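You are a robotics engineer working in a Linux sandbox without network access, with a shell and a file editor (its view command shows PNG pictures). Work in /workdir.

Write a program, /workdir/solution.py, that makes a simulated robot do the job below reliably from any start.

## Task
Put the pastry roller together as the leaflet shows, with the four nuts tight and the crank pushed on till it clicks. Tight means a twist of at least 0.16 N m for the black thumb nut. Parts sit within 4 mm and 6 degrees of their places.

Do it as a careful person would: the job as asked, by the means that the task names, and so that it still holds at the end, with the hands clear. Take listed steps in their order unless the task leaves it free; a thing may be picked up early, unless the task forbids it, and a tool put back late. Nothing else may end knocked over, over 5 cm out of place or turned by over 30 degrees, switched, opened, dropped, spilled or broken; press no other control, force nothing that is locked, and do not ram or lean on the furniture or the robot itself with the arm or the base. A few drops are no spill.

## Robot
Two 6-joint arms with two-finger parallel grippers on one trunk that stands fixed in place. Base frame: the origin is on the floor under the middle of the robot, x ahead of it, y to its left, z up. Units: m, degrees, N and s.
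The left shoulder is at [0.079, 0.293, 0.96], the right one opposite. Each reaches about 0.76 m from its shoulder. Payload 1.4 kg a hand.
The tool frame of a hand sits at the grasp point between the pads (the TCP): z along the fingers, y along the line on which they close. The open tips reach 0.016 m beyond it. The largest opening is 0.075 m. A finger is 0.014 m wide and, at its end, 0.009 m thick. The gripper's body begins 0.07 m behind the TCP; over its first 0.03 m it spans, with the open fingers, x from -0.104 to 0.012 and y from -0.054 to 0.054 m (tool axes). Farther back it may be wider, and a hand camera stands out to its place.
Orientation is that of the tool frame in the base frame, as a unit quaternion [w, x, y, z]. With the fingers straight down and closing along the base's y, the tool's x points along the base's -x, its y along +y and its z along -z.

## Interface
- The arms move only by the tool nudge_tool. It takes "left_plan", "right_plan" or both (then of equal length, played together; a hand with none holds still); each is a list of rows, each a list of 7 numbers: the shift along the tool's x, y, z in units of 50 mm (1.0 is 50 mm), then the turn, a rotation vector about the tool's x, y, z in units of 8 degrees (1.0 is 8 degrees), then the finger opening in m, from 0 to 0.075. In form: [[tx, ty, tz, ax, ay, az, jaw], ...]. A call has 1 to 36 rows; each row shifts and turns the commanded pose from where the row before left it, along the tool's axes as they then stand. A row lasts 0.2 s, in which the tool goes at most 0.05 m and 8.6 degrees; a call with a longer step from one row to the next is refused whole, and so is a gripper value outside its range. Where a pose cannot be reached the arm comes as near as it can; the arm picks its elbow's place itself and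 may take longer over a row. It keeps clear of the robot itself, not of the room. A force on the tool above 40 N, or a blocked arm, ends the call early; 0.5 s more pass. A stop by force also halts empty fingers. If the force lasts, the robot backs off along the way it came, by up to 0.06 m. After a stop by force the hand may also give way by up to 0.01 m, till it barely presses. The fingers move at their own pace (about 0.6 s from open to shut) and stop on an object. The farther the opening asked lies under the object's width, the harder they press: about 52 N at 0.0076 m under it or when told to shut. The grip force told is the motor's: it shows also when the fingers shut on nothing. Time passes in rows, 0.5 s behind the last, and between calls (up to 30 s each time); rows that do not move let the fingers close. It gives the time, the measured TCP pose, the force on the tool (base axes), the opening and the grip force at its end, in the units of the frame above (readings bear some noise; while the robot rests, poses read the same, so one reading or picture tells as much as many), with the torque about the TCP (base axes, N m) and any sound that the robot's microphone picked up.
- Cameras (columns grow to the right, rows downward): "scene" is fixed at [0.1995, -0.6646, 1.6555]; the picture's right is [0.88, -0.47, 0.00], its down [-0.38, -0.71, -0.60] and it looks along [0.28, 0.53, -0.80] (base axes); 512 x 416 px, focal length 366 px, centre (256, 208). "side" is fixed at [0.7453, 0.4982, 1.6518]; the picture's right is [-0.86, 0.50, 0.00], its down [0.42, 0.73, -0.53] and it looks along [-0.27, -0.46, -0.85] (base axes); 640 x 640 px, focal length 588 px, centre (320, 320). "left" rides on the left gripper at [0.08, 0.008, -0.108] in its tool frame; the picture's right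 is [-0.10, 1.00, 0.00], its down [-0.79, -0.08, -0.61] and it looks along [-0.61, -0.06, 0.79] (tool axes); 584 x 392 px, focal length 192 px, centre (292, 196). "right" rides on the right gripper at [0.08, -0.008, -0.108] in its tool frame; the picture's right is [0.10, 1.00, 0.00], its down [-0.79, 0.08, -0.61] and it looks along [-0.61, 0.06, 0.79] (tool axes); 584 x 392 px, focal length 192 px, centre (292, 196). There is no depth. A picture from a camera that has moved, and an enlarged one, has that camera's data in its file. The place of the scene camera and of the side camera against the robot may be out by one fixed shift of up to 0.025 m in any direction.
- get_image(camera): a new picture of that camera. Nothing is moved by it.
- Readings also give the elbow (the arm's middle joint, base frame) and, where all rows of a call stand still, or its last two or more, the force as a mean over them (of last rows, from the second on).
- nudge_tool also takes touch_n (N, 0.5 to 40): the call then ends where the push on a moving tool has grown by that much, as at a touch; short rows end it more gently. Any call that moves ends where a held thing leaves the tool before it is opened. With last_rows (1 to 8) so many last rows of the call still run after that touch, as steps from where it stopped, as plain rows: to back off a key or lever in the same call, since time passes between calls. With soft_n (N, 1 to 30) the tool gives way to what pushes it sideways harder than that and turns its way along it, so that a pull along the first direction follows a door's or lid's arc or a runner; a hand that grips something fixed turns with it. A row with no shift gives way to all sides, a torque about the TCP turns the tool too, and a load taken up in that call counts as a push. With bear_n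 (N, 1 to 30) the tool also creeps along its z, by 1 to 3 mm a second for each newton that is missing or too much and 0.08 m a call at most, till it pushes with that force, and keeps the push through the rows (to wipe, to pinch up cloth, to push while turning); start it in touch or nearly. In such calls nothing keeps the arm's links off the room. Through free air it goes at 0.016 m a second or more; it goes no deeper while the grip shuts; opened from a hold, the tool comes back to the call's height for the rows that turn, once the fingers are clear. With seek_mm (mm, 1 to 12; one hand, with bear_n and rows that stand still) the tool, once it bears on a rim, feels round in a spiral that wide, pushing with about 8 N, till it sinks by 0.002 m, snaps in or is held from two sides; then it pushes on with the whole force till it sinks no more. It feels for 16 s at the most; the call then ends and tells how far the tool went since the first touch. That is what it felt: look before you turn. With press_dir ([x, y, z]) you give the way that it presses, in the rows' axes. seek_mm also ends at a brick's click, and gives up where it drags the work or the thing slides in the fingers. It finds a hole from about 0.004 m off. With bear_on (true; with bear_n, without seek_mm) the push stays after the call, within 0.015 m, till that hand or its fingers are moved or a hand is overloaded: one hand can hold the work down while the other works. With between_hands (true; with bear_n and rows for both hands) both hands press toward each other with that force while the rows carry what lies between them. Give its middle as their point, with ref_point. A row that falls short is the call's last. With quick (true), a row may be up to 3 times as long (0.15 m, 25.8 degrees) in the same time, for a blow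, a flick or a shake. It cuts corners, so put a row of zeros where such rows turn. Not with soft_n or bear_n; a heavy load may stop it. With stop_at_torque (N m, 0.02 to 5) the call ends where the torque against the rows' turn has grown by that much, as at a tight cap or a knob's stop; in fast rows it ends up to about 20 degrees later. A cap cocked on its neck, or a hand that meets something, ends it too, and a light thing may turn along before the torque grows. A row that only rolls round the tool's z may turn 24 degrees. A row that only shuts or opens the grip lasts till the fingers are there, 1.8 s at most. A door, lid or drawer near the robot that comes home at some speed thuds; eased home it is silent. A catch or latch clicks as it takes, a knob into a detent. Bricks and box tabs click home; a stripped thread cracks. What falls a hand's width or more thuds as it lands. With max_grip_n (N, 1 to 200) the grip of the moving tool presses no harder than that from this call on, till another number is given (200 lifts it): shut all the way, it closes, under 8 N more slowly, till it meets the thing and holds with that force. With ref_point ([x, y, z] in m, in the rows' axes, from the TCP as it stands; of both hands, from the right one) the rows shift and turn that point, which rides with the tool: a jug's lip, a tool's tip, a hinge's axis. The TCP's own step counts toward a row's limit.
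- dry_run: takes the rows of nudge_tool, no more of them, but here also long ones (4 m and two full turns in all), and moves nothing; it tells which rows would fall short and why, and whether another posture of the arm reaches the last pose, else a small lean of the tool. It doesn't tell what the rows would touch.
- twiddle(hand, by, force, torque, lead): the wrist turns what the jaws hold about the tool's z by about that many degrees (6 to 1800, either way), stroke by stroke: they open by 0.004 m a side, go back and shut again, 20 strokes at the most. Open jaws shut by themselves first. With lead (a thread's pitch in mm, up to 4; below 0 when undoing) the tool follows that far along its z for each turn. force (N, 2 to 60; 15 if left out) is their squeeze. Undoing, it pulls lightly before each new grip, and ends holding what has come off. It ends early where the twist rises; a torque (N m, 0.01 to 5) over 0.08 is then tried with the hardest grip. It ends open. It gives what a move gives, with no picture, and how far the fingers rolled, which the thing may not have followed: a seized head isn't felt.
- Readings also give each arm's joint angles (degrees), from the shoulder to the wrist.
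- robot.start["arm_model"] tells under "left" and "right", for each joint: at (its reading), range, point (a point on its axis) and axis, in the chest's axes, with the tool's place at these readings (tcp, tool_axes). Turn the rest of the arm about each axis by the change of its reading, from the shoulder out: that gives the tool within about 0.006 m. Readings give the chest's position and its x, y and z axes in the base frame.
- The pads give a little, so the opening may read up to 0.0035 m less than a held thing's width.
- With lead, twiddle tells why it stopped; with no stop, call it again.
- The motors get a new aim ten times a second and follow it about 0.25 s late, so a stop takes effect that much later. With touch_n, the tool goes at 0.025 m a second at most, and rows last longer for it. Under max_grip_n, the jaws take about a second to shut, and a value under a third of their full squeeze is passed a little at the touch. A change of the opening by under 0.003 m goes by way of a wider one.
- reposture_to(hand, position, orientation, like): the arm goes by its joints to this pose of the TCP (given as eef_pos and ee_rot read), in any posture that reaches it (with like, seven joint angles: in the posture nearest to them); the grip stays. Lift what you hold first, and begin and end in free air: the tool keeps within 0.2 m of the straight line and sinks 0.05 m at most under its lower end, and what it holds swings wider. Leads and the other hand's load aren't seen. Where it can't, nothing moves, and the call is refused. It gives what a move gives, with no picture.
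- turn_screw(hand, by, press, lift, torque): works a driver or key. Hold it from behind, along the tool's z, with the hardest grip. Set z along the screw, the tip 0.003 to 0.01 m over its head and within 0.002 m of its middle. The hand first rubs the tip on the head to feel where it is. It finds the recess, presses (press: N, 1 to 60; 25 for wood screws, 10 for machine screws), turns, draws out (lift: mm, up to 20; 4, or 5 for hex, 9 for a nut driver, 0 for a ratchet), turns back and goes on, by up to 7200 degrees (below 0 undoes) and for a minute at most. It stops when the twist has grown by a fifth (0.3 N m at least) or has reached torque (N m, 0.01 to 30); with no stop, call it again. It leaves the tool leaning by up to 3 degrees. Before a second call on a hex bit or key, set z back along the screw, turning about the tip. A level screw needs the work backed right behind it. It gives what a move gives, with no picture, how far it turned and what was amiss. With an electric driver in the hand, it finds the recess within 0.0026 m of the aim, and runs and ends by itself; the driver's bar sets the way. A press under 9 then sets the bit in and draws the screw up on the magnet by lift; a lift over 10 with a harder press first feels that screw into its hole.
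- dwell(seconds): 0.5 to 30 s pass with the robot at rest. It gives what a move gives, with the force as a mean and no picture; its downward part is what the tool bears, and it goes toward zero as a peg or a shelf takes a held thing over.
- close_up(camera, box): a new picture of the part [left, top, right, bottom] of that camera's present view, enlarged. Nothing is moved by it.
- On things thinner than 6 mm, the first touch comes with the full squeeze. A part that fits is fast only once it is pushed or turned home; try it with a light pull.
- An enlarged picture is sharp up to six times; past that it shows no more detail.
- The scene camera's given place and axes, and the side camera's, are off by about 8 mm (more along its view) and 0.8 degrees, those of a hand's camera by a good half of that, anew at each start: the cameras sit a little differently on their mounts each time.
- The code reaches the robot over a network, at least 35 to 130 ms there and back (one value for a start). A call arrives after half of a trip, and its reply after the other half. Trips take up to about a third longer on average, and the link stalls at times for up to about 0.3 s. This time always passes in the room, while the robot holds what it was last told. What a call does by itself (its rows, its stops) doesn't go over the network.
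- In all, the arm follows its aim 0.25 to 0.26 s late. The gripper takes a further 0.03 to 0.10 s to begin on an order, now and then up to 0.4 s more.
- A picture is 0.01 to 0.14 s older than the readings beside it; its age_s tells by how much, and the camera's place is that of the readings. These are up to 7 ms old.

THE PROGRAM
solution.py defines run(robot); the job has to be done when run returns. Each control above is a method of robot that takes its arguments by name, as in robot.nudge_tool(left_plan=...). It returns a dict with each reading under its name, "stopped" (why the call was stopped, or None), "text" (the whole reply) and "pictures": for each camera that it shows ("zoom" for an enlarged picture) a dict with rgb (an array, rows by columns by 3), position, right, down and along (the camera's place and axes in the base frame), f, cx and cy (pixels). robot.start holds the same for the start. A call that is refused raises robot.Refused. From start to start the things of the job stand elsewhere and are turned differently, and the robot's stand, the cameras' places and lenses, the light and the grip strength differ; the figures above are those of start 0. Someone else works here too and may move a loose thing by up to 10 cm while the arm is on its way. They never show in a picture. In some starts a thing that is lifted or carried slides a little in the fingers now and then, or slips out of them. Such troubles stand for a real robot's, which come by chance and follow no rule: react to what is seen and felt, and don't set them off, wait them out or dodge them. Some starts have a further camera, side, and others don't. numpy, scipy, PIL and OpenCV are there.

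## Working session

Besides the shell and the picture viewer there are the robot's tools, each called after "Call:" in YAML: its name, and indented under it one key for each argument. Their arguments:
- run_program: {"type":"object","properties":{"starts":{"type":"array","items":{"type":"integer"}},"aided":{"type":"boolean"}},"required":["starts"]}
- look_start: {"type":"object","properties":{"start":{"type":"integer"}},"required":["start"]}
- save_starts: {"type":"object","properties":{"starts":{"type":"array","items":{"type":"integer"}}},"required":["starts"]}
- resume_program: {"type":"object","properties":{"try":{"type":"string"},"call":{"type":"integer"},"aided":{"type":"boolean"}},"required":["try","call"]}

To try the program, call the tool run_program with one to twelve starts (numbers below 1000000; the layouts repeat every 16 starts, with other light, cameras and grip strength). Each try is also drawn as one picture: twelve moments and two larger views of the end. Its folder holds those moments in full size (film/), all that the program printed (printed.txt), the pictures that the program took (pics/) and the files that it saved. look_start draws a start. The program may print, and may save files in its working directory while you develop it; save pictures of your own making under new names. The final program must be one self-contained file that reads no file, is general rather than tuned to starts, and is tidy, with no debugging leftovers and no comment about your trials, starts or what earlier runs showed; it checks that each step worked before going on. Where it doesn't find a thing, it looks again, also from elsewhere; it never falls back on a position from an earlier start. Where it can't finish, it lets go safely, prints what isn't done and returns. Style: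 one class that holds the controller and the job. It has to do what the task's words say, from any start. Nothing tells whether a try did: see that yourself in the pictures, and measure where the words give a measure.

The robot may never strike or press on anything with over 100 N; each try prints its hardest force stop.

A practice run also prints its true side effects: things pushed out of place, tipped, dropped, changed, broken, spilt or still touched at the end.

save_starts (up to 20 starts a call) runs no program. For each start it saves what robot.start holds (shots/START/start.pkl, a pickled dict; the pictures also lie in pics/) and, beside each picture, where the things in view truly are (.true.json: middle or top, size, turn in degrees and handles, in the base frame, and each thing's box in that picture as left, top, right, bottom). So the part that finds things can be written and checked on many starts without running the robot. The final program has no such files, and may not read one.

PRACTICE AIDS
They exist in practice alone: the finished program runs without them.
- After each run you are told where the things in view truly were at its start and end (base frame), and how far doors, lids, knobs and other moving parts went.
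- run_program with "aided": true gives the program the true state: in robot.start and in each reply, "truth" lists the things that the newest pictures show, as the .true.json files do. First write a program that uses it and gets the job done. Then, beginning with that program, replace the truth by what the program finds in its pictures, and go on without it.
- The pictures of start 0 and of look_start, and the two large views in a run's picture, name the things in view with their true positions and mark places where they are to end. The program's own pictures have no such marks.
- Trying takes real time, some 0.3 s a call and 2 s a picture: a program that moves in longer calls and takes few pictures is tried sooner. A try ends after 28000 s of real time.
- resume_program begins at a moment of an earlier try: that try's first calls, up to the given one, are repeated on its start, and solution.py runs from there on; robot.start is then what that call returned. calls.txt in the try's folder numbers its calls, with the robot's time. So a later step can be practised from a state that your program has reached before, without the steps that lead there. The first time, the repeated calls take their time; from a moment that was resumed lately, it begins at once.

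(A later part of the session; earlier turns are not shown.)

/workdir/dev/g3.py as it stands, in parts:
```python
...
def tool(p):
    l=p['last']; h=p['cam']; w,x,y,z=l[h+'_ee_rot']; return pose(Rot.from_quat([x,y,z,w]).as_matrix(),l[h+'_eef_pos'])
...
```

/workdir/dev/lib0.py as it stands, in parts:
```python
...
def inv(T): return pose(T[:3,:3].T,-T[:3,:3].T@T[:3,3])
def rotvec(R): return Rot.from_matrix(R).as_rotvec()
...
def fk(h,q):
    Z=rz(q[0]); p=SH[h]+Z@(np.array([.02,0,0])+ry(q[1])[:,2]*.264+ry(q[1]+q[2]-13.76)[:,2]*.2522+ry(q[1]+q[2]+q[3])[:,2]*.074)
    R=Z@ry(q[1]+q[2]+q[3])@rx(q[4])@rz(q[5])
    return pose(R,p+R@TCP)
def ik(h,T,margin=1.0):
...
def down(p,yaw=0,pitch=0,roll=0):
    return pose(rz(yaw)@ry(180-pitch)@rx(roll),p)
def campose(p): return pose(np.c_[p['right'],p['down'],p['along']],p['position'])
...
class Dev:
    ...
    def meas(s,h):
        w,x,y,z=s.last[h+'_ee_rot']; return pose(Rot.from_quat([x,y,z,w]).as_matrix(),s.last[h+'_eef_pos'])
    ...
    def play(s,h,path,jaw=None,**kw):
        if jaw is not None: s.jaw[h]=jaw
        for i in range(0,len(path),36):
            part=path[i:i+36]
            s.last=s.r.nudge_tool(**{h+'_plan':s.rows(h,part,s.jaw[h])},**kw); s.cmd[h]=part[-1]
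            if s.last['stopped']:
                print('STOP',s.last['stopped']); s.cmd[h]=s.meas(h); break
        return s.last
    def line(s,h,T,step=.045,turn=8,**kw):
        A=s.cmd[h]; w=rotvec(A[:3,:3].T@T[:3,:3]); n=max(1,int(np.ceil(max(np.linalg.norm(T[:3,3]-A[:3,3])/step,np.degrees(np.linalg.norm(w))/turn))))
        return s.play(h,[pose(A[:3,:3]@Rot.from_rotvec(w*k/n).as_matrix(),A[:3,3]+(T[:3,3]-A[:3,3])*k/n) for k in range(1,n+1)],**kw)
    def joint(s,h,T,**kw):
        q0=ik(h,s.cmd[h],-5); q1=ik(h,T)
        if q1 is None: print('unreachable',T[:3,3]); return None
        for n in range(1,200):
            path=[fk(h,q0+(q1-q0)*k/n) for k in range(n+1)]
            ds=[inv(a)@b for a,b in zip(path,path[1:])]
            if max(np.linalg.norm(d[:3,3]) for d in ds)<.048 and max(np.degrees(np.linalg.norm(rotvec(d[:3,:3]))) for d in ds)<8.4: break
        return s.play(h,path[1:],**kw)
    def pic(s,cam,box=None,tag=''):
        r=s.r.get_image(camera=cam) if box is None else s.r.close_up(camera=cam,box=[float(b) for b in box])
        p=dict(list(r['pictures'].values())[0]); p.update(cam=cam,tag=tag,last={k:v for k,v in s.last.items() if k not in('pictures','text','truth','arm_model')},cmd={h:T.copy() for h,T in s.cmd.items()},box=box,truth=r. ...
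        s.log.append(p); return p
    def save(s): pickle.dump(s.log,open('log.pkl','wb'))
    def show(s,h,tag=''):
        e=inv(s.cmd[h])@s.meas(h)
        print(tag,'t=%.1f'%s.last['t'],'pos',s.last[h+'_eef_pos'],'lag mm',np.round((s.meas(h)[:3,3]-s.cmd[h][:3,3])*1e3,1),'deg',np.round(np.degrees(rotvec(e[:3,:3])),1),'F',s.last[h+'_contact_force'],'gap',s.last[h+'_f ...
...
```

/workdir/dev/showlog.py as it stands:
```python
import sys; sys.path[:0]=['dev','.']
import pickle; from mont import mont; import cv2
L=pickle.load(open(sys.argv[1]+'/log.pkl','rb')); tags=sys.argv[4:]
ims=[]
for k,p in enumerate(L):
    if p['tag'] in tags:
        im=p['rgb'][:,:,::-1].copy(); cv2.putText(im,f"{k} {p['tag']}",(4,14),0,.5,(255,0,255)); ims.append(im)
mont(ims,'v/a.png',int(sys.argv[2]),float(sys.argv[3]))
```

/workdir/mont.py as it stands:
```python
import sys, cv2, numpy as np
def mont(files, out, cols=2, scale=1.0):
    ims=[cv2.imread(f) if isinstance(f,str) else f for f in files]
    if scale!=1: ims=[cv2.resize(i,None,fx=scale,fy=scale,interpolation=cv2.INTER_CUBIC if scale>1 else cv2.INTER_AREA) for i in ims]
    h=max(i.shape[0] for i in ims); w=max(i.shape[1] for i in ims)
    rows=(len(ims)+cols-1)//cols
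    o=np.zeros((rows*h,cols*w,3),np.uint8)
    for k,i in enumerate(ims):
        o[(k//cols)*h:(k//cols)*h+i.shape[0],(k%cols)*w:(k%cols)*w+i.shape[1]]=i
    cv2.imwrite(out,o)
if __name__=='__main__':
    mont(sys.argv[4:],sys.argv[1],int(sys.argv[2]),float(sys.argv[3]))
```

View /workdir/start0/pics/000_scene.png

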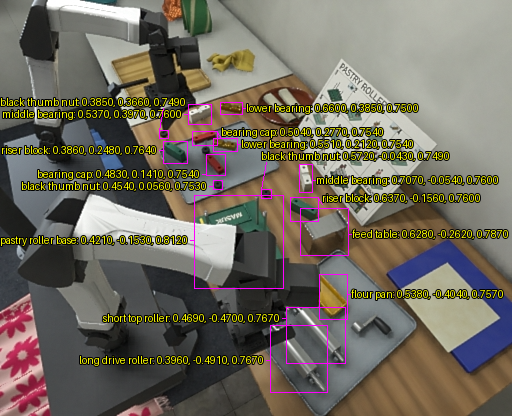

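```bash
cd /workdir; cat > dev/lay.py <<'E'
import json,glob,numpy as np
for s in range(16):
    th={}
    for f in glob.glob(f'shots/{s}/pics/*.true.json'):
        d=json.load(open(f))
        L=d if isinstance(d,list) else d.get('things',d)
        for t in L: th[(t['name'],tuple(np.round(t.get('centre',t.get('top')),3)))]=t
    out=[]
    for (n,c),t in sorted(th.items()):
        out.append('%s(%.0f,%.0f,%.0f|%s)'%({'pastry roller base':'BASE','black thumb nut':'n','riser block':'R','lower bearing':'L','middle bearing':'M','bearing cap':'C','long drive roller':'LR','short top roller':'SR','feed table':'FT','flour pan':'P'}.get(n,n),c[0]*1e3,c[1]*1e3,c[2]*1e3,t.get('yaw')))
    print(s,'side' if glob.glob(f'shots/{s}/pics/*side.png') else '',' '.join(out))
E
python3 dev/lay.py; head -c 900 shots/0/pics/000_scene.true.json
```

```text
0 side C(483,141,754|-173.0) C(504,277,754|86.0) n(385,366,749|37.0) n(454,56,753|50.0) n(572,-43,749|-73.0) FT(628,-262,787|175.0) P(538,-404,757|-81.0) LR(396,-491,767|-171.0) L(551,212,754|45.0) L(660,385,750|43.0) M(537,397,760|-85.0) M(707,-54,760|-21.0) BASE(421,-153,812|173.0) R(386,248,764|-156.0) R(637,-156,760|-153.0) SR(469,-470,767|-171.0)
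1 side C(605,463,750|46.0) C(662,172,750|11.0) n(297,453,749|-90.0) n(384,433,749|-32.0) n(416,199,753|-127.0) FT(510,-242,789|-114.0) P(627,3,753|5.0) LR(325,-379,767|-177.0) L(336,349,754|121.0) L(397,78,750|-92.0) M(489,237,764|119.0) M(582,224,764|-15.0) BASE(430,-50,812|-90.0) R(450,338,764|81.0) R(472,502,760|-33.0) SR(399,-366,767|-177.0)
2 side C(561,31,750|88.0) C(611,-61,750|-157.0) n(285,41,749|14.0) n(353,184,753|-81.0) n(574,251,753|53.0) FT(596,-360,789|149.0) P(490,-355,757|-90.0) LR(336,-417,767|180.0) L(440,245,754|-90.0) L(500,191,754|117.0) M(435,44,760|-98.0) M(629,359,760|72.0) BASE(425,-124,812|-76.0) R(348,301,764|-172.0) R(450,438,760|98.0) SR(411,-408,767|180.0)
3 side C(493,120,754|160.0) C(548,-218,750|175.0) n(266,201,753|145.0) n(488,261,753|-9.0) n(625,100,749|77.0) FT(554,-425,789|2.0) P(440,-405,757|-90.0) LR(286,-467,767|180.0) L(349,167,754|174.0) L(507,365,750|137.0) M(414,167,764|99.0) M(597,-67,760|-24.0) BASE(352,-164,812|-93.0) R(387,63,764|-94.0) R(397,264,764|96.0) SR(361,-458,767|180.0)
4 side C(522,179,754|-10.0) C(668,80,750|11.0) n(388,204,753|6.0) n(392,301,753|-128.0) n(593,393,749|-167.0) FT(606,-49,787|-77.0) P(543,-367,757|43.0) LR(336,-417,767|180.0) L(378,27,750|79.0) L(416,245,754|-94.0) M(290,424,760|-157.0) M(552,245,764|-90.0) BASE(404,-110,812|-92.0) R(440,125,764|-90.0) R(497,315,764|-85.0) SR(411,-408,767|180.0)
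5 side C(430,117,754|126.0) C(526,97,754|108.0) n(285,-45,749|89.0) n(573,218,753|-129.0) n(620,333,749|-75.0) FT(582,-397,791|-87.0) P(636,-185,753|70.0) LR(346,-472,767|-177.0) L(440,195,754|-90.0) L(611,-37,750|-144.0) M(377,365,760|6.0) M(480,372,760|-72.0) BASE(438,-162,812|-91.0) R(479,245,764|-90.0) R(682,16,760|171.0) SR(421,-459,767|-177.0)
6 side C(524,124,754|177.0) C(627,6,750|13.0) n(568,289,753|9.0) n(589,184,753|68.0) n(646,172,753|150.0) FT(609,-334,791|178.0) P(634,-202,753|54.0) LR(386,-417,767|180.0) L(444,190,754|-4.0) L(451,44,750|-117.0) M(514,236,764|-98.0) M(707,125,760|3.0) BASE(439,-108,812|-86.0) R(397,407,760|-105.0) R(602,434,760|-67.0) SR(461,-408,767|180.0)
7 side C(271,15,750|-135.0) C(516,-2,750|-72.0) n(345,417,749|177.0) n(363,20,749|154.0) n(456,253,753|69.0) FT(536,-225,787|128.0) P(390,-355,757|-90.0) LR(236,-417,767|180.0) L(315,299,754|-128.0) L(353,158,754|14.0) M(451,154,764|-151.0) M(536,344,760|174.0) BASE(333,-149,812|-83.0) R(435,37,760|-162.0) R(506,-110,760|179.0) SR(311,-408,767|180.0)
8 side C(410,271,750|81.0) C(501,121,754|31.0) n(257,61,753|-10.0) n(271,272,749|170.0) n(361,103,753|180.0) FT(491,-518,791|21.0) P(601,-323,753|96.0) LR(286,-567,767|180.0) L(390,35,754|-90.0) L(448,-115,750|-77.0) M(594,99,760|160.0) M(612,-4,760|166.0) BASE(367,-261,812|88.0) R(302,170,764|-110.0) R(357,-14,764|66.0) SR(361,-558,767|180.0)
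9 side C(472,87,754|-25.0) C(554,-115,750|179.0) n(196,-198,749|-149.0) n(274,5,753|-102.0) n(461,210,753|-135.0) FT(440,-422,791|-11.0) P(544,-307,753|78.0) LR(236,-517,767|180.0) L(286,150,754|117.0) L(340,85,754|-90.0) M(229,321,760|156.0) M(362,-75,760|-137.0) BASE(363,-249,812|93.0) R(309,235,764|89.0) R(361,25,764|134.0) SR(311,-508,767|180.0)
10 side C(502,175,754|-90.0) C(576,81,750|77.0) n(237,432,749|2.0) n(296,331,753|-135.0) n(298,-48,749|-128.0) FT(582,-268,789|14.0) P(440,-305,757|-90.0) LR(286,-367,767|180.0) L(376,337,754|-104.0) L(515,225,754|68.0) M(433,83,760|-76.0) M(496,318,764|-176.0) BASE(510,-82,812|-105.0) R(267,33,760|-161.0) R(390,175,764|-90.0) SR(361,-358,767|180.0)
11 side C(633,131,750|39.0) C(673,358,750|130.0) n(355,458,753|-8.0) n(416,479,753|109.0) n(473,504,753|125.0) FT(621,9,787|116.0) P(491,-174,757|105.0) LR(336,-217,767|180.0) L(438,424,754|-93.0) L(598,611,750|-124.0) M(552,505,764|-90.0) M(644,231,760|-64.0) BASE(419,81,812|-82.0) R(418,595,760|83.0) R(570,368,764|52.0) SR(411,-208,767|180.0)
12 side C(454,384,754|-89.0) C(541,-20,750|15.0) n(224,423,749|77.0) n(282,292,753|-168.0) n(435,337,753|-102.0) FT(508,-275,789|3.0) P(390,-305,757|-90.0) LR(236,-367,767|180.0) L(206,97,750|-121.0) L(340,235,754|-90.0) M(246,163,764|73.0) M(308,493,760|-109.0) BASE(314,-67,812|80.0) R(235,353,764|-105.0) R(341,169,764|53.0) SR(311,-358,767|180.0)
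13 side C(599,-25,750|-175.0) C(610,-224,750|168.0) n(233,-142,749|-140.0) n(260,291,749|-103.0) n(351,302,749|10.0) FT(552,-400,789|28.0) P(427,-458,757|-89.0) LR(274,-524,767|-179.0) L(292,110,754|14.0) L(396,47,754|-141.0) M(492,108,764|173.0) M(502,205,764|-90.0) BASE(417,-180,812|28.0) R(391,168,764|124.0) R(564,330,760|9.0) SR(349,-513,767|-179.0)
14 side C(588,-3,750|121.0) C(601,170,750|178.0) n(307,8,749|-88.0) n(313,396,749|179.0) n(497,332,749|11.0) FT(595,-181,787|-66.0) P(494,-397,757|-125.0) LR(284,-467,767|-179.0) L(390,135,754|-90.0) L(487,242,754|80.0) M(256,341,760|-83.0) M(511,149,764|-4.0) BASE(368,-198,812|-87.0) R(287,239,764|-6.0) R(526,76,764|-95.0) SR(359,-456,767|-179.0)
15 side C(563,44,754|2.0) C(607,-122,750|3.0) n(330,50,753|-93.0) n(335,136,753|-95.0) n(395,-73,749|-33.0) FT(547,-447,791|128.0) P(651,-242,753|-61.0) LR(343,-514,767|179.0) L(517,154,754|70.0) L(699,72,750|177.0) M(537,210,764|-90.0) M(640,222,760|-147.0) BASE(400,-237,812|175.0) R(318,300,760|167.0) R(485,24,764|110.0) SR(418,-505,767|179.0)
{"time_s": 0.0, "things": [{"name": "pastry roller base", "centre": [0.421, -0.153, 0.812], "size": [0.19, 0.23, 0.145], "yaw": 173.0, "tilt": 0, "foot_top_z": [0.74, 0.885], "box": [194, 195, 283, 288]}, {"name": "riser block", "centre": [0.386, 0.248, 0.764], "size": [0.022, 0.08, 0.04], "yaw": -156.0, "tilt": 0, "foot_top_z": [0.744, 0.784], "box": [163, 141, 187, 163]}, {"name": "riser block", "centre": [0.637, -0.156, 0.76], "size": [0.022, 0.08, 0.04], "yaw": -153.0, "tilt": 0, "foot_top_z": [0.74, 0.78], "box": [290, 197, 318, 221]}, {"name": "lower bearing", "centre": [0.551, 0.212, 0.754], "size": [0.022, 0.08, 0.02], "yaw": 45.0, "tilt": 0, "foot_top_z": [0.744, 0.764], "box": [213, 138, 237, 151]}, {"name": "lower bearing", "centre":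 [0.66, 0.385, 0.75], "size": [0.022, 0.08, 0.02], "yaw": 43.0, "tilt": 0, "foot_top_z": [0.74, 0.76], "box": [220, 102, 242, 114]}, {"name": "mid
```

```bash
cd /workdir; python3 mont.py v/a.png 4 0.95 $(for s in 0 1 2 3 4 5 6 7 8 9 10 11 12 13 14 15; do echo shots/$s/pics/000_scene.png; done)
```

```text
(no output)
```

View /workdir/v/a.png

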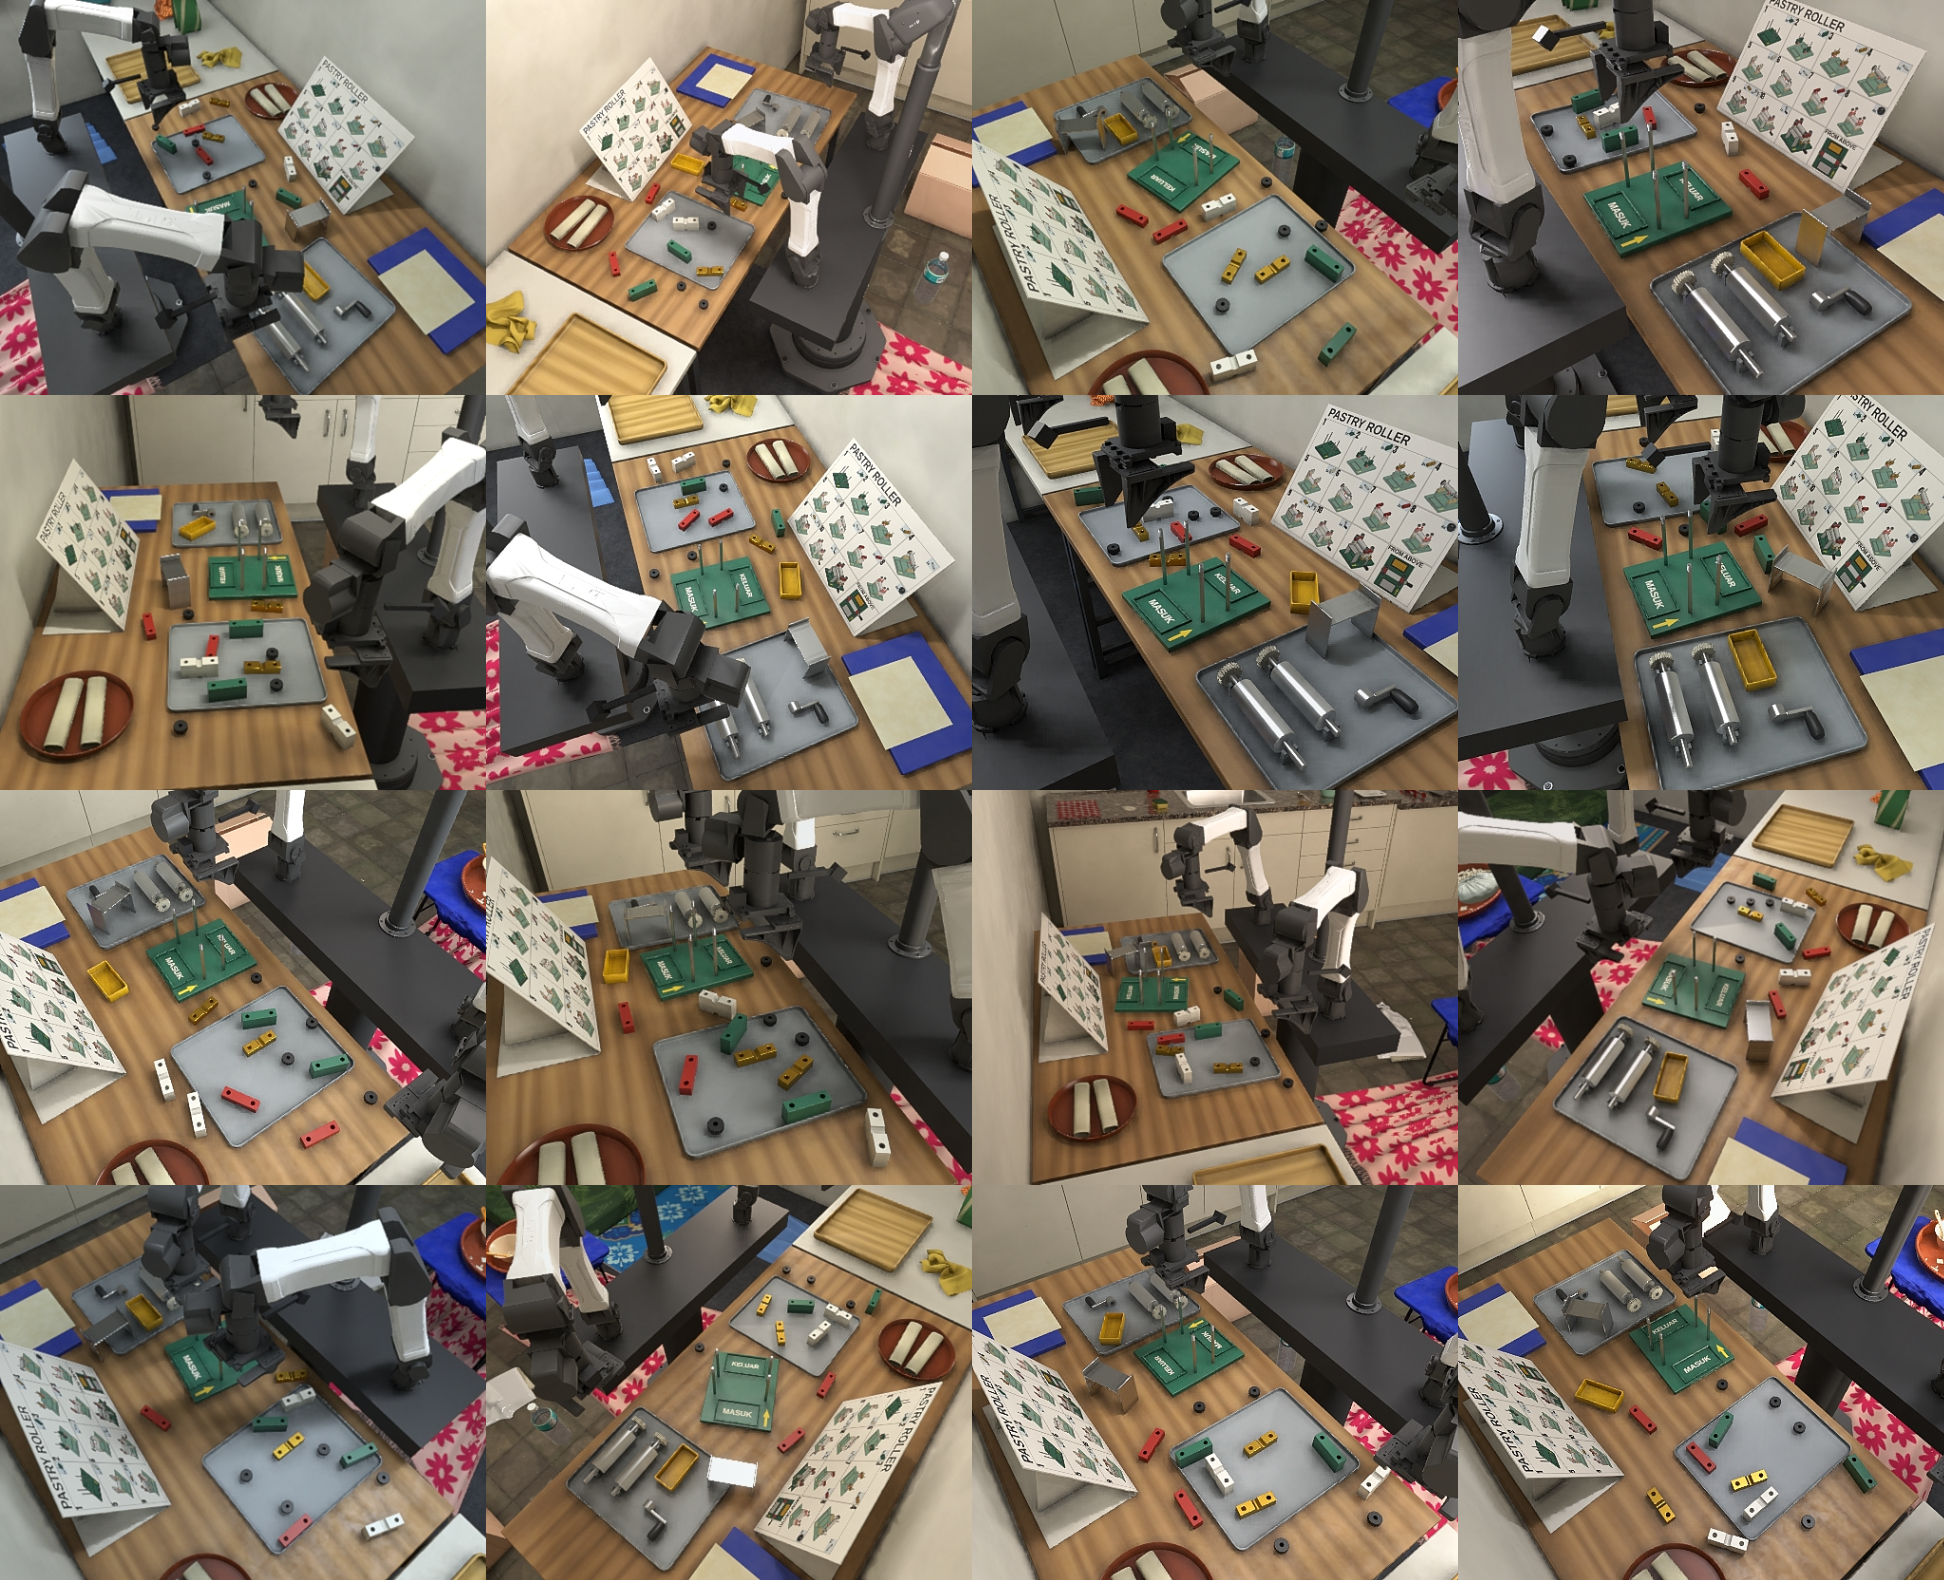

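```bash
cd /workdir; cat > dev/e3.py <<'E'
def run(robot):
    d=Dev(robot); rec=[]; rng=np.random.default_rng(1)
    for h,m in(('left',1),('right',-1)):
        d.joint(h,down([.25,m*.45,1.0],m*30,0))
    for h,m in(('left',1),('right',-1)):
        d.joint(h,down([.36,m*.3,1.0],0,15))
        for g in(.075,.04,.02):
            d.play(h,[d.cmd[h]]*4,jaw=g); d.pic(h,[146,150,438,346],tag='fing')
        d.play(h,[d.cmd[h]]*4,jaw=.04)
        for P in (down([.33,m*.25,.97],0,0),down([.52,m*.15,.97],-m*20,25)):
            d.joint(h,P); q=ik(h,P); rec.append((h,q.copy(),ik(h,d.meas(h),-9),'big'))
            for k in range(14):
                q=q+rng.normal(0,1,6)*np.array([.35,.35,.45,1,1,1])*(.5 if k%2 else 1.5)
                d.play(h,[fk(h,q)]); rec.append((h,q.copy(),ik(h,d.meas(h),-9),'small'))
                if k%7==6: d.last=robot.dwell(seconds=2); rec.append((h,q.copy(),ik(h,d.meas(h),-9),'wait'))
        d.joint(h,down([.25,m*.45,1.0],m*30,0))
    pickle.dump(rec,open('rec.pkl','wb')); d.save()
    h='right'
    r=d.line(h,down([.12,-.1,.99],0,0)); open('t.txt','w').write(r['text']); d.show(h)
    r=d.line(h,down([.3,-.3,.99],0,0)); d.show(h)
    d.cmd[h]=d.meas(h)
    r=d.line(h,down([.6,-.3,.99],0,0)); open('t.txt','a').write('\n\n'+r['text']); d.show(h)
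    r=d.line(h,down([.4,-.3,.99],0,0)); d.show(h)
E
cat dev/lib0.py dev/e3.py > solution.py
```

```text
(no output)
```

Call:
run_program:
  starts: [17,19,20,22]

```text
start 17: the program ran to its end; ended at 107 s after 92 calls; force stops 0; side effects: none; picture: runs/006_start17/film.png
truly, at the start (base frame, m): pastry roller base middle [0.43, -0.05, 0.812], turned -90.0 degrees; riser block middle [0.472, 0.502, 0.76], turned -33.0 degrees; riser block middle [0.45, 0.338, 0.764], turned 81.0 degrees; lower bearing middle [0.397, 0.077, 0.75], turned -92.0 degrees; lower bearing middle [0.336, 0.349, 0.754], turned 121.0 degrees; middle bearing middle [0.582, 0.224, 0.764], turned -15.0 degrees; middle bearing middle [0.489, 0.237, 0.764], turned 119.0 degrees; bearing cap middle [0.605, 0.463, 0.75], turned 46.0 degrees; bearing cap middle [0.662, 0.172, 0.75], turned 11.0 degrees; long drive roller middle [0.325, -0.379, 0.767], turned -177.0 degrees; short top roller middle [0.399, -0.366, 0.767], turned -177.0 degrees; feed table middle [0.51, -0.242, 0.789], turned -114.0 degrees; flour pan middle [0.627, 0.003, 0.753], turned 5.0 degrees; black thumb nut middle [0.416, 0.199, 0.753], turned -127.0 degrees; black thumb nut middle [0.384, 0.433, 0.749], turned -32.0 degrees; black thumb nut middle [0.297, 0.453, 0.749], turned -90.0 degrees
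truly, at the end (base frame, m): pastry roller base middle [0.43, -0.05, 0.812], turned -90.0 degrees; riser block middle [0.472, 0.502, 0.76], turned -33.0 degrees; riser block middle [0.45, 0.338, 0.764], turned 81.0 degrees; lower bearing middle [0.397, 0.077, 0.75], turned -92.0 degrees; lower bearing middle [0.336, 0.349, 0.754], turned 121.0 degrees; middle bearing middle [0.582, 0.224, 0.764], turned -15.0 degrees; middle bearing middle [0.489, 0.237, 0.764], turned 119.0 degrees; bearing cap middle [0.605, 0.463, 0.75], turned 46.0 degrees; bearing cap middle [0.662, 0.172, 0.75], turned 11.0 degrees; long drive roller middle [0.325, -0.379, 0.767], turned -177.0 degrees; short top roller middle [0.399, -0.366, 0.767], turned -177.0 degrees; feed table middle [0.51, -0.242, 0.789], turned -114.0 degrees; flour pan middle [0.627, 0.003, 0.753], turned 5.0 degrees; black thumb nut middle [0.416, 0.199, 0.753], turned -127.0 degrees; black thumb nut middle [0.384, 0.433, 0.749], turned -32.0 degrees; black thumb nut middle [0.297, 0.453, 0.749], turned -90.0 degrees
 t=102.3 pos [0.12, -0.1031, 0.9908] lag mm [ 0.  -3.1  0.8] deg [0.1 0.3 0.2] F [-1.8, -0.2, -0.9] gap 0.04 0.0 
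 t=104.2 pos [0.2964, -0.3009, 0.9909] lag mm [-3.6 -0.9  0.9] deg [0.5 0.3 0.3] F [-1.2, 0.5, -0.9] gap 0.04 0.0 
 t=105.7 pos [0.4305, -0.2995, 0.993] lag mm [-169.5    0.5    3. ] deg [ 0.1 -0.8 -0.1] F [-1.3, 1.1, -0.4] gap 0.04 0.1 
 t=107.3 pos [0.2337, -0.2996, 0.9892] lag mm [-166.3    0.4   -0.8] deg [ 0.1 -0.7 -0.2] F [1.5, 0.1, 0.5] gap 0.04 0.0

start 19: the program ran to its end; ended at 104 s after 92 calls; force stops 0; side effects: none; picture: runs/006_start19/film.png
truly, at the start (base frame, m): pastry roller base middle [0.352, -0.164, 0.812], turned -93.0 degrees; riser block middle [0.397, 0.264, 0.764], turned 96.0 degrees; riser block middle [0.387, 0.063, 0.764], turned -94.0 degrees; lower bearing middle [0.349, 0.167, 0.754], turned 174.0 degrees; lower bearing middle [0.507, 0.365, 0.75], turned 137.0 degrees; middle bearing middle [0.597, -0.067, 0.76], turned -24.0 degrees; middle bearing middle [0.414, 0.167, 0.764], turned 99.0 degrees; bearing cap middle [0.493, 0.12, 0.754], turned 160.0 degrees; bearing cap middle [0.548, -0.218, 0.75], turned 175.0 degrees; long drive roller middle [0.286, -0.467, 0.767], turned 180.0 degrees; short top roller middle [0.361, -0.458, 0.767], turned 180.0 degrees; feed table middle [0.554, -0.425, 0.789], turned 2.0 degrees; flour pan middle [0.44, -0.405, 0.757], turned -90.0 degrees; black thumb nut middle [0.488, 0.261, 0.753], turned -9.0 degrees; black thumb nut middle [0.266, 0.201, 0.753], turned 145.0 degrees; black thumb nut middle [0.625, 0.1, 0.749], turned 77.0 degrees
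truly, at the end (base frame, m): pastry roller base middle [0.352, -0.164, 0.812], turned -93.0 degrees; riser block middle [0.397, 0.264, 0.764], turned 96.0 degrees; riser block middle [0.387, 0.063, 0.764], turned -94.0 degrees; lower bearing middle [0.349, 0.167, 0.754], turned 174.0 degrees; lower bearing middle [0.507, 0.365, 0.75], turned 137.0 degrees; middle bearing middle [0.597, -0.067, 0.76], turned -24.0 degrees; middle bearing middle [0.414, 0.167, 0.764], turned 99.0 degrees; bearing cap middle [0.493, 0.12, 0.754], turned 160.0 degrees; bearing cap middle [0.548, -0.218, 0.75], turned 175.0 degrees; long drive roller middle [0.286, -0.467, 0.767], turned 180.0 degrees; short top roller middle [0.361, -0.458, 0.767], turned 180.0 degrees; feed table middle [0.554, -0.425, 0.789], turned 2.0 degrees; flour pan middle [0.44, -0.405, 0.757], turned -90.0 degrees; black thumb nut middle [0.488, 0.261, 0.753], turned -9.0 degrees; black thumb nut middle [0.266, 0.201, 0.753], turned 145.0 degrees; black thumb nut middle [0.625, 0.1, 0.749], turned 77.0 degrees
 t=99.2 pos [0.119, -0.1025, 0.9884] lag mm [-1.  -2.5 -1.6] deg [ 0.2  0.2 -0. ] F [0.1, -1.6, -1.1] gap 0.0401 0.0 
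 t=101.0 pos [0.296, -0.3019, 0.9912] lag mm [-4.  -1.9  1.2] deg [0.6 0.  0.3] F [-2.1, 0.8, -0.8] gap 0.0401 0.0 
 t=102.4 pos [0.4312, -0.301, 0.9924] lag mm [-168.8   -1.     2.4] deg [ 0.2 -0.8 -0. ] F [-2.1, -0.1, -1.6] gap 0.0401 0.1 
 t=104.0 pos [0.2297, -0.3003, 0.9875] lag mm [-170.3   -0.3   -2.5] deg [ 0.2 -0.2  0.1] F [0.8, -0.3, 1.8] gap 0.0401 0.1

start 20: the program ran to its end; ended at 108 s after 92 calls; force stops 0; side effects: none; picture: runs/006_start20/film.png
truly, at the start (base frame, m): pastry roller base middle [0.404, -0.11, 0.812], turned -92.0 degrees; riser block middle [0.497, 0.315, 0.764], turned -85.0 degrees; riser block middle [0.44, 0.125, 0.764], turned -90.0 degrees; lower bearing middle [0.378, 0.027, 0.75], turned 79.0 degrees; lower bearing middle [0.416, 0.245, 0.754], turned -94.0 degrees; middle bearing middle [0.552, 0.245, 0.764], turned -90.0 degrees; middle bearing middle [0.29, 0.424, 0.76], turned -157.0 degrees; bearing cap middle [0.668, 0.08, 0.75], turned 11.0 degrees; bearing cap middle [0.522, 0.179, 0.754], turned -10.0 degrees; long drive roller middle [0.336, -0.417, 0.767], turned 180.0 degrees; short top roller middle [0.411, -0.408, 0.767], turned 180.0 degrees; feed table middle [0.606, -0.049, 0.787], turned -77.0 degrees; flour pan middle [0.543, -0.367, 0.757], turned 43.0 degrees; black thumb nut middle [0.593, 0.393, 0.749], turned -167.0 degrees; black thumb nut middle [0.388, 0.204, 0.753], turned 6.0 degrees; black thumb nut middle [0.392, 0.301, 0.753], turned -128.0 degrees
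truly, at the end (base frame, m): pastry roller base middle [0.404, -0.11, 0.812], turned -92.0 degrees; riser block middle [0.497, 0.315, 0.764], turned -85.0 degrees; riser block middle [0.44, 0.125, 0.764], turned -90.0 degrees; lower bearing middle [0.378, 0.027, 0.75], turned 79.0 degrees; lower bearing middle [0.416, 0.245, 0.754], turned -94.0 degrees; middle bearing middle [0.552, 0.245, 0.764], turned -90.0 degrees; middle bearing middle [0.29, 0.424, 0.76], turned -157.0 degrees; bearing cap middle [0.668, 0.08, 0.75], turned 11.0 degrees; bearing cap middle [0.522, 0.179, 0.754], turned -10.0 degrees; long drive roller middle [0.336, -0.417, 0.767], turned 180.0 degrees; short top roller middle [0.411, -0.408, 0.767], turned 180.0 degrees; feed table middle [0.606, -0.049, 0.787], turned -77.0 degrees; flour pan middle [0.543, -0.367, 0.757], turned 43.0 degrees; black thumb nut middle [0.593, 0.393, 0.749], turned -167.0 degrees; black thumb nut middle [0.388, 0.204, 0.753], turned 6.0 degrees; black thumb nut middle [0.392, 0.301, 0.753], turned -128.0 degrees
 t=103.2 pos [0.1181, -0.1003, 0.9887] lag mm [-1.9 -0.3 -1.3] deg [0.2 0.2 0.2] F [-0.9, -1.6, -1.4] gap 0.0402 0.1 
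 t=105.0 pos [0.294, -0.3015, 0.9901] lag mm [-6.  -1.5  0.1] deg [0.5 0.2 0.2] F [-2.7, 0.5, -1.0] gap 0.0402 0.0 
 t=106.6 pos [0.4336, -0.2996, 0.991] lag mm [-166.4    0.4    1. ] deg [ 0.1 -0.6 -0. ] F [1.2, 1.2, -0.4] gap 0.0402 0.0 
 t=108.2 pos [0.2397, -0.3013, 0.9886] lag mm [-160.3   -1.3   -1.4] deg [-0.  -0.8 -0. ] F [0.5, 0.2, 1.7] gap 0.0402 0.1

start 22: the program ran to its end; ended at 106 s after 92 calls; force stops 0; side effects: none; picture: runs/006_start22/film.png
truly, at the start (base frame, m): pastry roller base middle [0.439, -0.108, 0.812], turned -86.0 degrees; riser block middle [0.397, 0.407, 0.76], turned -105.0 degrees; riser block middle [0.602, 0.434, 0.76], turned -67.0 degrees; lower bearing middle [0.444, 0.19, 0.754], turned -4.0 degrees; lower bearing middle [0.451, 0.044, 0.75], turned -117.0 degrees; middle bearing middle [0.707, 0.125, 0.76], turned 3.0 degrees; middle bearing middle [0.514, 0.236, 0.764], turned -98.0 degrees; bearing cap middle [0.524, 0.124, 0.754], turned 177.0 degrees; bearing cap middle [0.627, 0.006, 0.75], turned 13.0 degrees; long drive roller middle [0.386, -0.417, 0.767], turned 180.0 degrees; short top roller middle [0.461, -0.408, 0.767], turned 180.0 degrees; feed table middle [0.609, -0.334, 0.791], turned 178.0 degrees; flour pan middle [0.634, -0.202, 0.753], turned 54.0 degrees; black thumb nut middle [0.568, 0.289, 0.753], turned 9.0 degrees; black thumb nut middle [0.646, 0.172, 0.753], turned 150.0 degrees; black thumb nut middle [0.589, 0.184, 0.753], turned 68.0 degrees
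truly, at the end (base frame, m): pastry roller base middle [0.439, -0.108, 0.812], turned -86.0 degrees; riser block middle [0.397, 0.407, 0.76], turned -105.0 degrees; riser block middle [0.602, 0.434, 0.76], turned -67.0 degrees; lower bearing middle [0.444, 0.19, 0.754], turned -4.0 degrees; lower bearing middle [0.451, 0.044, 0.75], turned -117.0 degrees; middle bearing middle [0.707, 0.125, 0.76], turned 3.0 degrees; middle bearing middle [0.514, 0.236, 0.764], turned -98.0 degrees; bearing cap middle [0.524, 0.124, 0.754], turned 177.0 degrees; bearing cap middle [0.627, 0.006, 0.75], turned 13.0 degrees; long drive roller middle [0.386, -0.417, 0.767], turned 180.0 degrees; short top roller middle [0.461, -0.408, 0.767], turned 180.0 degrees; feed table middle [0.609, -0.334, 0.791], turned 178.0 degrees; flour pan middle [0.634, -0.202, 0.753], turned 54.0 degrees; black thumb nut middle [0.568, 0.289, 0.753], turned 9.0 degrees; black thumb nut middle [0.646, 0.172, 0.753], turned 150.0 degrees; black thumb nut middle [0.589, 0.184, 0.753], turned 68.0 degrees
 t=101.1 pos [0.1167, -0.1038, 0.9872] lag mm [-3.3 -3.8 -2.8] deg [-0.1  0.5  0.2] F [-0.7, -0.7, -1.5] gap 0.0399 0.0 
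 t=102.9 pos [0.2975, -0.3012, 0.9896] lag mm [-2.5 -1.2 -0.4] deg [0.5 0.2 0.3] F [-2.3, 0.7, -1.1] gap 0.0399 0.1 
 t=104.3 pos [0.4339, -0.2997, 0.9903] lag mm [-166.1    0.3    0.3] deg [ 0.1 -0.8  0.2] F [-2.3, 0.0, -1.4] gap 0.0399 0.1 
 t=105.9 pos [0.2374, -0.2992, 0.9869] lag mm [-162.6    0.8   -3.1] deg [ 0.1 -0.3 -0. ] F [1.7, 0.2, 1.5] gap 0.0399 0.0
```

```bash
cd /workdir; cat runs/006_start17/t.txt | cut -c1-500 | grep -v "^left\|^right\|^chest"; python3 - <<'E'
import pickle,numpy as np
np.set_printoptions(linewidth=200,suppress=True,precision=2)
rec=pickle.load(open('runs/006_start17/rec.pkl','rb'))
pc=pm=None
for h,c,m,t in rec[:34]:
    print(h[0],t[:3],'dcmd',(c-pc) if pc is not None else '','dmeas',(m-pm) if pm is not None else '','lag',c-m); pc,pm=c,m
E
```

```text
t: 102.3

t: 105.7
l big dcmd  dmeas  lag [ 0.18  0.41 -0.1  -0.08  0.04 -0.16]
l sma dcmd [ 0.18  0.43  0.22 -1.95  1.36  0.67] dmeas [ 0.22  0.23  0.1  -1.65  1.07  0.32] lag [ 0.14  0.61  0.02 -0.38  0.32  0.19]
l sma dcmd [-0.09  0.1   0.08  0.15  0.01  0.27] dmeas [-0.   -0.06  0.06 -0.11 -0.02  0.11] lag [ 0.05  0.77  0.05 -0.13  0.35  0.35]
l sma dcmd [-0.39 -0.09 -0.33  0.9   0.06 -0.44] dmeas [-0.2   0.03 -0.03  0.42  0.29  0.03] lag [-0.14  0.65 -0.24  0.35  0.12 -0.13]
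l sma dcmd [-0.14 -0.05  0.   -0.14  0.65  0.5 ] dmeas [-0.1   0.11  0.1  -0.07  0.6   0.24] lag [-0.18  0.5  -0.34  0.28  0.16  0.14]
l sma dcmd [-1.42 -0.99 -0.12 -0.63  0.32  0.33] dmeas [-1.45  0.09 -0.14 -0.14  0.31  0.26] lag [-0.15 -0.58 -0.31 -0.22  0.17  0.2 ]
l sma dcmd [ 0.37 -0.19 -0.08  1.02  0.32  0.33] dmeas [-0.07 -0.29  0.02  0.5   0.04  0.05] lag [ 0.29 -0.48 -0.42  0.3   0.46  0.49]
l sma dcmd [-0.27 -0.87  0.11  0.16 -1.84 -1.02] dmeas [ 0.05 -0.97  0.07  0.03 -1.08 -0.3 ] lag [-0.03 -0.38 -0.38  0.44 -0.3  -0.24]
l wai dcmd [0. 0. 0. 0. 0. 0.] dmeas [-0.02  0.   -0.    0.   -0.   -0.02] lag [-0.01 -0.38 -0.37  0.44 -0.3  -0.23]
l sma dcmd [-0.01 -0.17 -0.02  0.05  0.02 -0.25] dmeas [ 0.08 -0.09 -0.03  0.12 -0.   -0.37] lag [-0.11 -0.45 -0.37  0.37 -0.28 -0.11]
l sma dcmd [ 0.31  0.47  0.22 -1.23  1.1  -0.75] dmeas [ 0.19 -0.02  0.05 -0.69  0.46 -0.51] lag [ 0.01  0.04 -0.2  -0.16  0.35 -0.35]
l sma dcmd [ 0.15 -0.19  0.21 -0.01 -0.62 -0.16] dmeas [-0.01 -0.14  0.16 -0.1  -0.25 -0.01] lag [ 0.18 -0.01 -0.16 -0.08 -0.02 -0.5 ]
l sma dcmd [ 0.03  0.14 -0.66 -1.66  0.3  -0.7 ] dmeas [-0.04 -0.05 -0.4  -1.45  0.11 -0.75] lag [ 0.24  0.18 -0.42 -0.28  0.17 -0.44]
l sma dcmd [ 0.04  0.13 -0.37  0.13  0.61 -0.15] dmeas [ 0.17  0.13 -0.52  0.16  0.66 -0.09] lag [ 0.11  0.18 -0.27 -0.32  0.12 -0.5 ]
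l sma dcmd [-0.43  0.39  0.17  1.34 -0.52 -2.22] dmeas [-0.34  0.12 -0.03  0.94 -0.24 -2.26] lag [ 0.03  0.45 -0.07  0.08 -0.16 -0.47]
l sma dcmd [-0.02 -0.08  0.17  0.1  -0.82 -0.6 ] dmeas [ 0.05  0.03  0.02 -0.06 -0.61 -0.85] lag [-0.04  0.34  0.09  0.24 -0.36 -0.22]
l wai dcmd [0. 0. 0. 0. 0. 0.] dmeas [-0.   -0.02  0.05 -0.03 -0.   -0.  ] lag [-0.04  0.36  0.04  0.27 -0.36 -0.21]
l big dcmd [ -7.2   26.03 -33.82 -14.08  -0.08  15.11] dmeas [ -7.26  25.26 -32.95 -13.4   -0.34  14.55] lag [ 0.02  1.13 -0.82 -0.41 -0.1   0.35]
l sma dcmd [ 0.46  0.36 -0.43 -0.    0.67  0.7 ] dmeas [ 0.29  0.91 -1.25  0.1   0.28  0.6 ] lag [ 0.19  0.58 -0.01 -0.52  0.29  0.45]
l sma dcmd [ 0.15  0.04 -0.02 -0.13  0.53 -1.13] dmeas [ 0.1  -0.12  0.45 -0.77  0.58 -0.39] lag [ 0.25  0.75 -0.47  0.12  0.23 -0.28]
l sma dcmd [-0.07  0.02 -0.96  0.5  -0.98  1.29] dmeas [-0.05 -0.04 -0.03  0.05 -0.43  0.77] lag [ 0.22  0.8  -1.4   0.58 -0.31  0.25]
l sma dcmd [-0.02  0.12  0.27  0.19 -0.44 -0.76] dmeas [-0.13  0.06 -0.43  0.39 -0.46 -0.37] lag [ 0.33  0.86 -0.7   0.37 -0.29 -0.14]
l sma dcmd [ 0.92 -0.06 -0.46  0.22 -0.29  1.28] dmeas [ 1.01  0.22 -0.8   0.45 -0.12  1.15] lag [ 0.25  0.58 -0.37  0.14 -0.45 -0.01]
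l sma dcmd [ 0.01  0.   -0.16  0.23 -0.52  0.33] dmeas [ 0.03 -0.29  0.44 -0.35 -0.43  0.27] lag [ 0.22  0.87 -0.97  0.72 -0.55  0.06]
l sma dcmd [ 0.8  -0.8  -1.66  0.93  3.82 -1.5 ] dmeas [ 0.74  0.26 -2.2   1.55  3.17 -1.18] lag [ 0.28 -0.19 -0.44  0.1   0.11 -0.26]
l wai dcmd [0. 0. 0. 0. 0. 0.] dmeas [-0.03  0.04 -0.07  0.04 -0.12  0.  ] lag [ 0.31 -0.22 -0.37  0.05  0.23 -0.26]
l sma dcmd [-0.22  0.1  -0.19 -0.25 -0.17  0.27] dmeas [-0.09 -0.23  0.12 -0.49 -0.07  0.06] lag [ 0.18  0.11 -0.68  0.29  0.13 -0.06]
l sma dcmd [-0.21  0.15 -0.12 -1.27 -0.48 -1.43] dmeas [-0.12  0.23 -0.44 -0.33 -0.05 -1.31] lag [ 0.09  0.03 -0.36 -0.64 -0.3  -0.18]
l sma dcmd [ 0.   -0.2  -0.25  0.73 -0.03 -0.03] dmeas [ 0.07 -0.2   0.27 -0.2   0.1  -0.07] lag [ 0.02  0.03 -0.88  0.29 -0.43 -0.13]
l sma dcmd [ 0.27 -0.22 -0.15  0.64  0.42 -1.74] dmeas [-0.04  0.05 -0.27  0.61 -0.12 -1.69] lag [ 0.33 -0.23 -0.77  0.31  0.12 -0.19]
l sma dcmd [ 0.15 -0.1  -0.24 -0.45 -0.2   0.81] dmeas [ 0.2  -0.03 -0.63 -0.25 -0.11  0.36] lag [ 0.27 -0.31 -0.38  0.11  0.03  0.27]
l sma dcmd [-0.62  0.08 -1.44 -0.    1.35 -0.35] dmeas [-0.34  0.24 -2.16  0.54  1.01 -0.11] lag [-0.01 -0.47  0.35 -0.44  0.36  0.03]
l sma dcmd [-0.11  0.04  0.16  0.33  0.99  0.1 ] dmeas [-0.05 -0.12  0.43 -0.1   0.99  0.05] lag [-0.07 -0.3   0.07 -0.01  0.36  0.08]
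l wai dcmd [0. 0. 0. 0. 0. 0.] dmeas [-0.02 -0.04  0.11 -0.07 -0.01 -0.01] lag [-0.05 -0.27 -0.03  0.06  0.37  0.1 ]
```

```bash
cd /workdir; tail -20 runs/006_start17/t.txt | cut -c1-300; tail -4 runs/006_start17/calls.txt | cut -c1-300; cat > dev/h1.py <<'E'
import sys; sys.path[:0]=['dev','.']
from g3 import *
np.set_printoptions(linewidth=200,suppress=True,precision=2)
def rq(l,h):
    a=l[h+'_joint angles']; m=1 if h=='right' else -1
    return np.array([m*a[0],a[1],a[3],a[4],m*(a[5]-90),m*a[6]])
E=[];F=[]
for f in ['006_start17','006_start19','004_start3']:
  for p in pickle.load(open(f'runs/{f}/log.pkl','rb')):
    h=p['cam']; T=tool(p); U=fk(h,rq(p['last'],h)); e=inv(U)@T; M=inv(T)@campose(p); M2=inv(U)@campose(p)
    if f[:3]=='006': print(h[0],T[:3,3]*1e3,e[:3,3]*1e3,np.degrees(rotvec(e[:3,:3])),M[:3,3]*1e3,p['position'],p['along'])
    E.append(np.r_[e[:3,3]*1e3,np.degrees(rotvec(e[:3,:3]))])
print(np.std(E,0),np.mean(E,0))
E
python3 dev/h1.py; python3 dev/showlog.py runs/006_start17 3 0.8 fing
```

```text
left_eef_pos: [0.2513, 0.4499, 1.0011]
left_ee_rot: [0.001, -0.259, 0.966, -0.001]
left_contact_force: [-0.4, -0.2, 0.2]
left_torque: [0.01, 0.0, 0.01]
left_finger_gap: 0.0401
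left_grasp_force: 0.1
left_joint angles: [-37.0, 3.2, 0.0, 96.5, 80.3, 89.8, -7.0]
left_elbow: [0.0885, 0.3215, 1.2255]
right_eef_pos: [0.4305, -0.2995, 0.993]
right_ee_rot: [0.007, -0.001, 1.0, -0.001]
right_contact_force: [-1.3, 1.1, -0.4]
right_torque: [0.01, -0.03, -0.03]
right_finger_gap: 0.04
right_grasp_force: 0.1
right_joint angles: [0.1, 33.2, 0.0, 58.4, 87.6, 90.1, 0.0]
right_elbow: [0.2244, -0.301, 1.18]
right hand out of reach, approached as far as the arm can: row 4 (row 4: joint 4 at its end (1 is at the shoulder); short by 0.042 m and 0.0 degrees)
right joints allow a turn about the tool's z of: [120.0, -120.0]
chest position: [-0.0002, -0.0002, 0.96]
chest axes: [[1.0, 0.0, 0.0], [0.0, 1.0, 0.0], [0.0, 0.0, 1.0]]
89 102.3 s nudge_tool
90 104.2 s nudge_tool
91 105.7 s nudge_tool
92 107.3 s nudge_tool
l [358.5 298.  999.2] [-0.14 -0.03  0.05] [-0.04 -0.05  0.03] [  80.28    8.29 -107.2 ] [0.25 0.31 1.08] [ 0.78 -0.07 -0.62]
l [358.5 297.8 999.3] [-0.17 -0.07 -0.05] [ 0.06 -0.05  0.1 ] [  80.16    8.09 -107.19] [0.25 0.31 1.08] [ 0.78 -0.07 -0.62]
l [358.9 298.2 999.7] [-0.23  0.13 -0.42] [-0.05 -0.06 -0.09] [  80.32    8.42 -106.88] [0.25 0.31 1.08] [ 0.79 -0.06 -0.61]
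r [ 358.7 -300.6  999.1] [ 0.01  0.09 -0.26] [ 0.01 -0.08 -0.11] [  79.38   -7.54 -108.3 ] [ 0.25 -0.31  1.08] [ 0.79  0.06 -0.61]
r [ 358.9 -300.8  998.9] [ 0.27 -0.11 -0.04] [0.02 0.01 0.01] [  79.59   -7.82 -108.36] [ 0.25 -0.31  1.08] [ 0.79  0.06 -0.61]
r [ 358.8 -300.6  999. ] [0.4  0.15 0.32] [ 0.06  0.11 -0.04] [  79.61   -7.82 -108.33] [ 0.25 -0.31  1.08] [ 0.79  0.06 -0.61]
l [357.8 301.2 996.6] [-0.5  -0.31 -0.08] [ 0.02 -0.08 -0.04] [  80.85    8.11 -107.38] [0.25 0.31 1.08] [ 0.78 -0.06 -0.62]
l [358.8 301.2 998. ] [-0.39 -0.09  0.04] [ 0.   -0.06 -0.01] [  80.72    8.12 -107.29] [0.25 0.31 1.08] [ 0.78 -0.06 -0.62]
l [358.8 301.2 998. ] [-0.44 -0.09 -0.45] [ 0.   -0.16 -0.01] [  80.72    8.02 -107.29] [0.25 0.31 1.08] [ 0.79 -0.06 -0.62]
r [ 359.4 -301.9  999.7] [-0.22  0.13  0.06] [0.01 0.04 0.03] [  79.84   -7.79 -108.19] [ 0.26 -0.31  1.08] [ 0.79  0.06 -0.62]
r [ 359.4 -301.9  999.6] [-0.2   0.13  0.16] [-0.1   0.04  0.04] [  79.81   -7.59 -108.3 ] [ 0.26 -0.31  1.08] [ 0.79  0.06 -0.62]
r [ 359.4 -301.9  999.6] [0.22 0.13 0.08] [-0.1   0.14  0.04] [  79.81   -7.59 -108.3 ] [ 0.26 -0.31  1.08] [ 0.79  0.06 -0.62]
[0.23 0.2  0.19 0.06 0.06 0.06] [-0.1  -0.01 -0.02 -0.01 -0.01 -0.01]
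```

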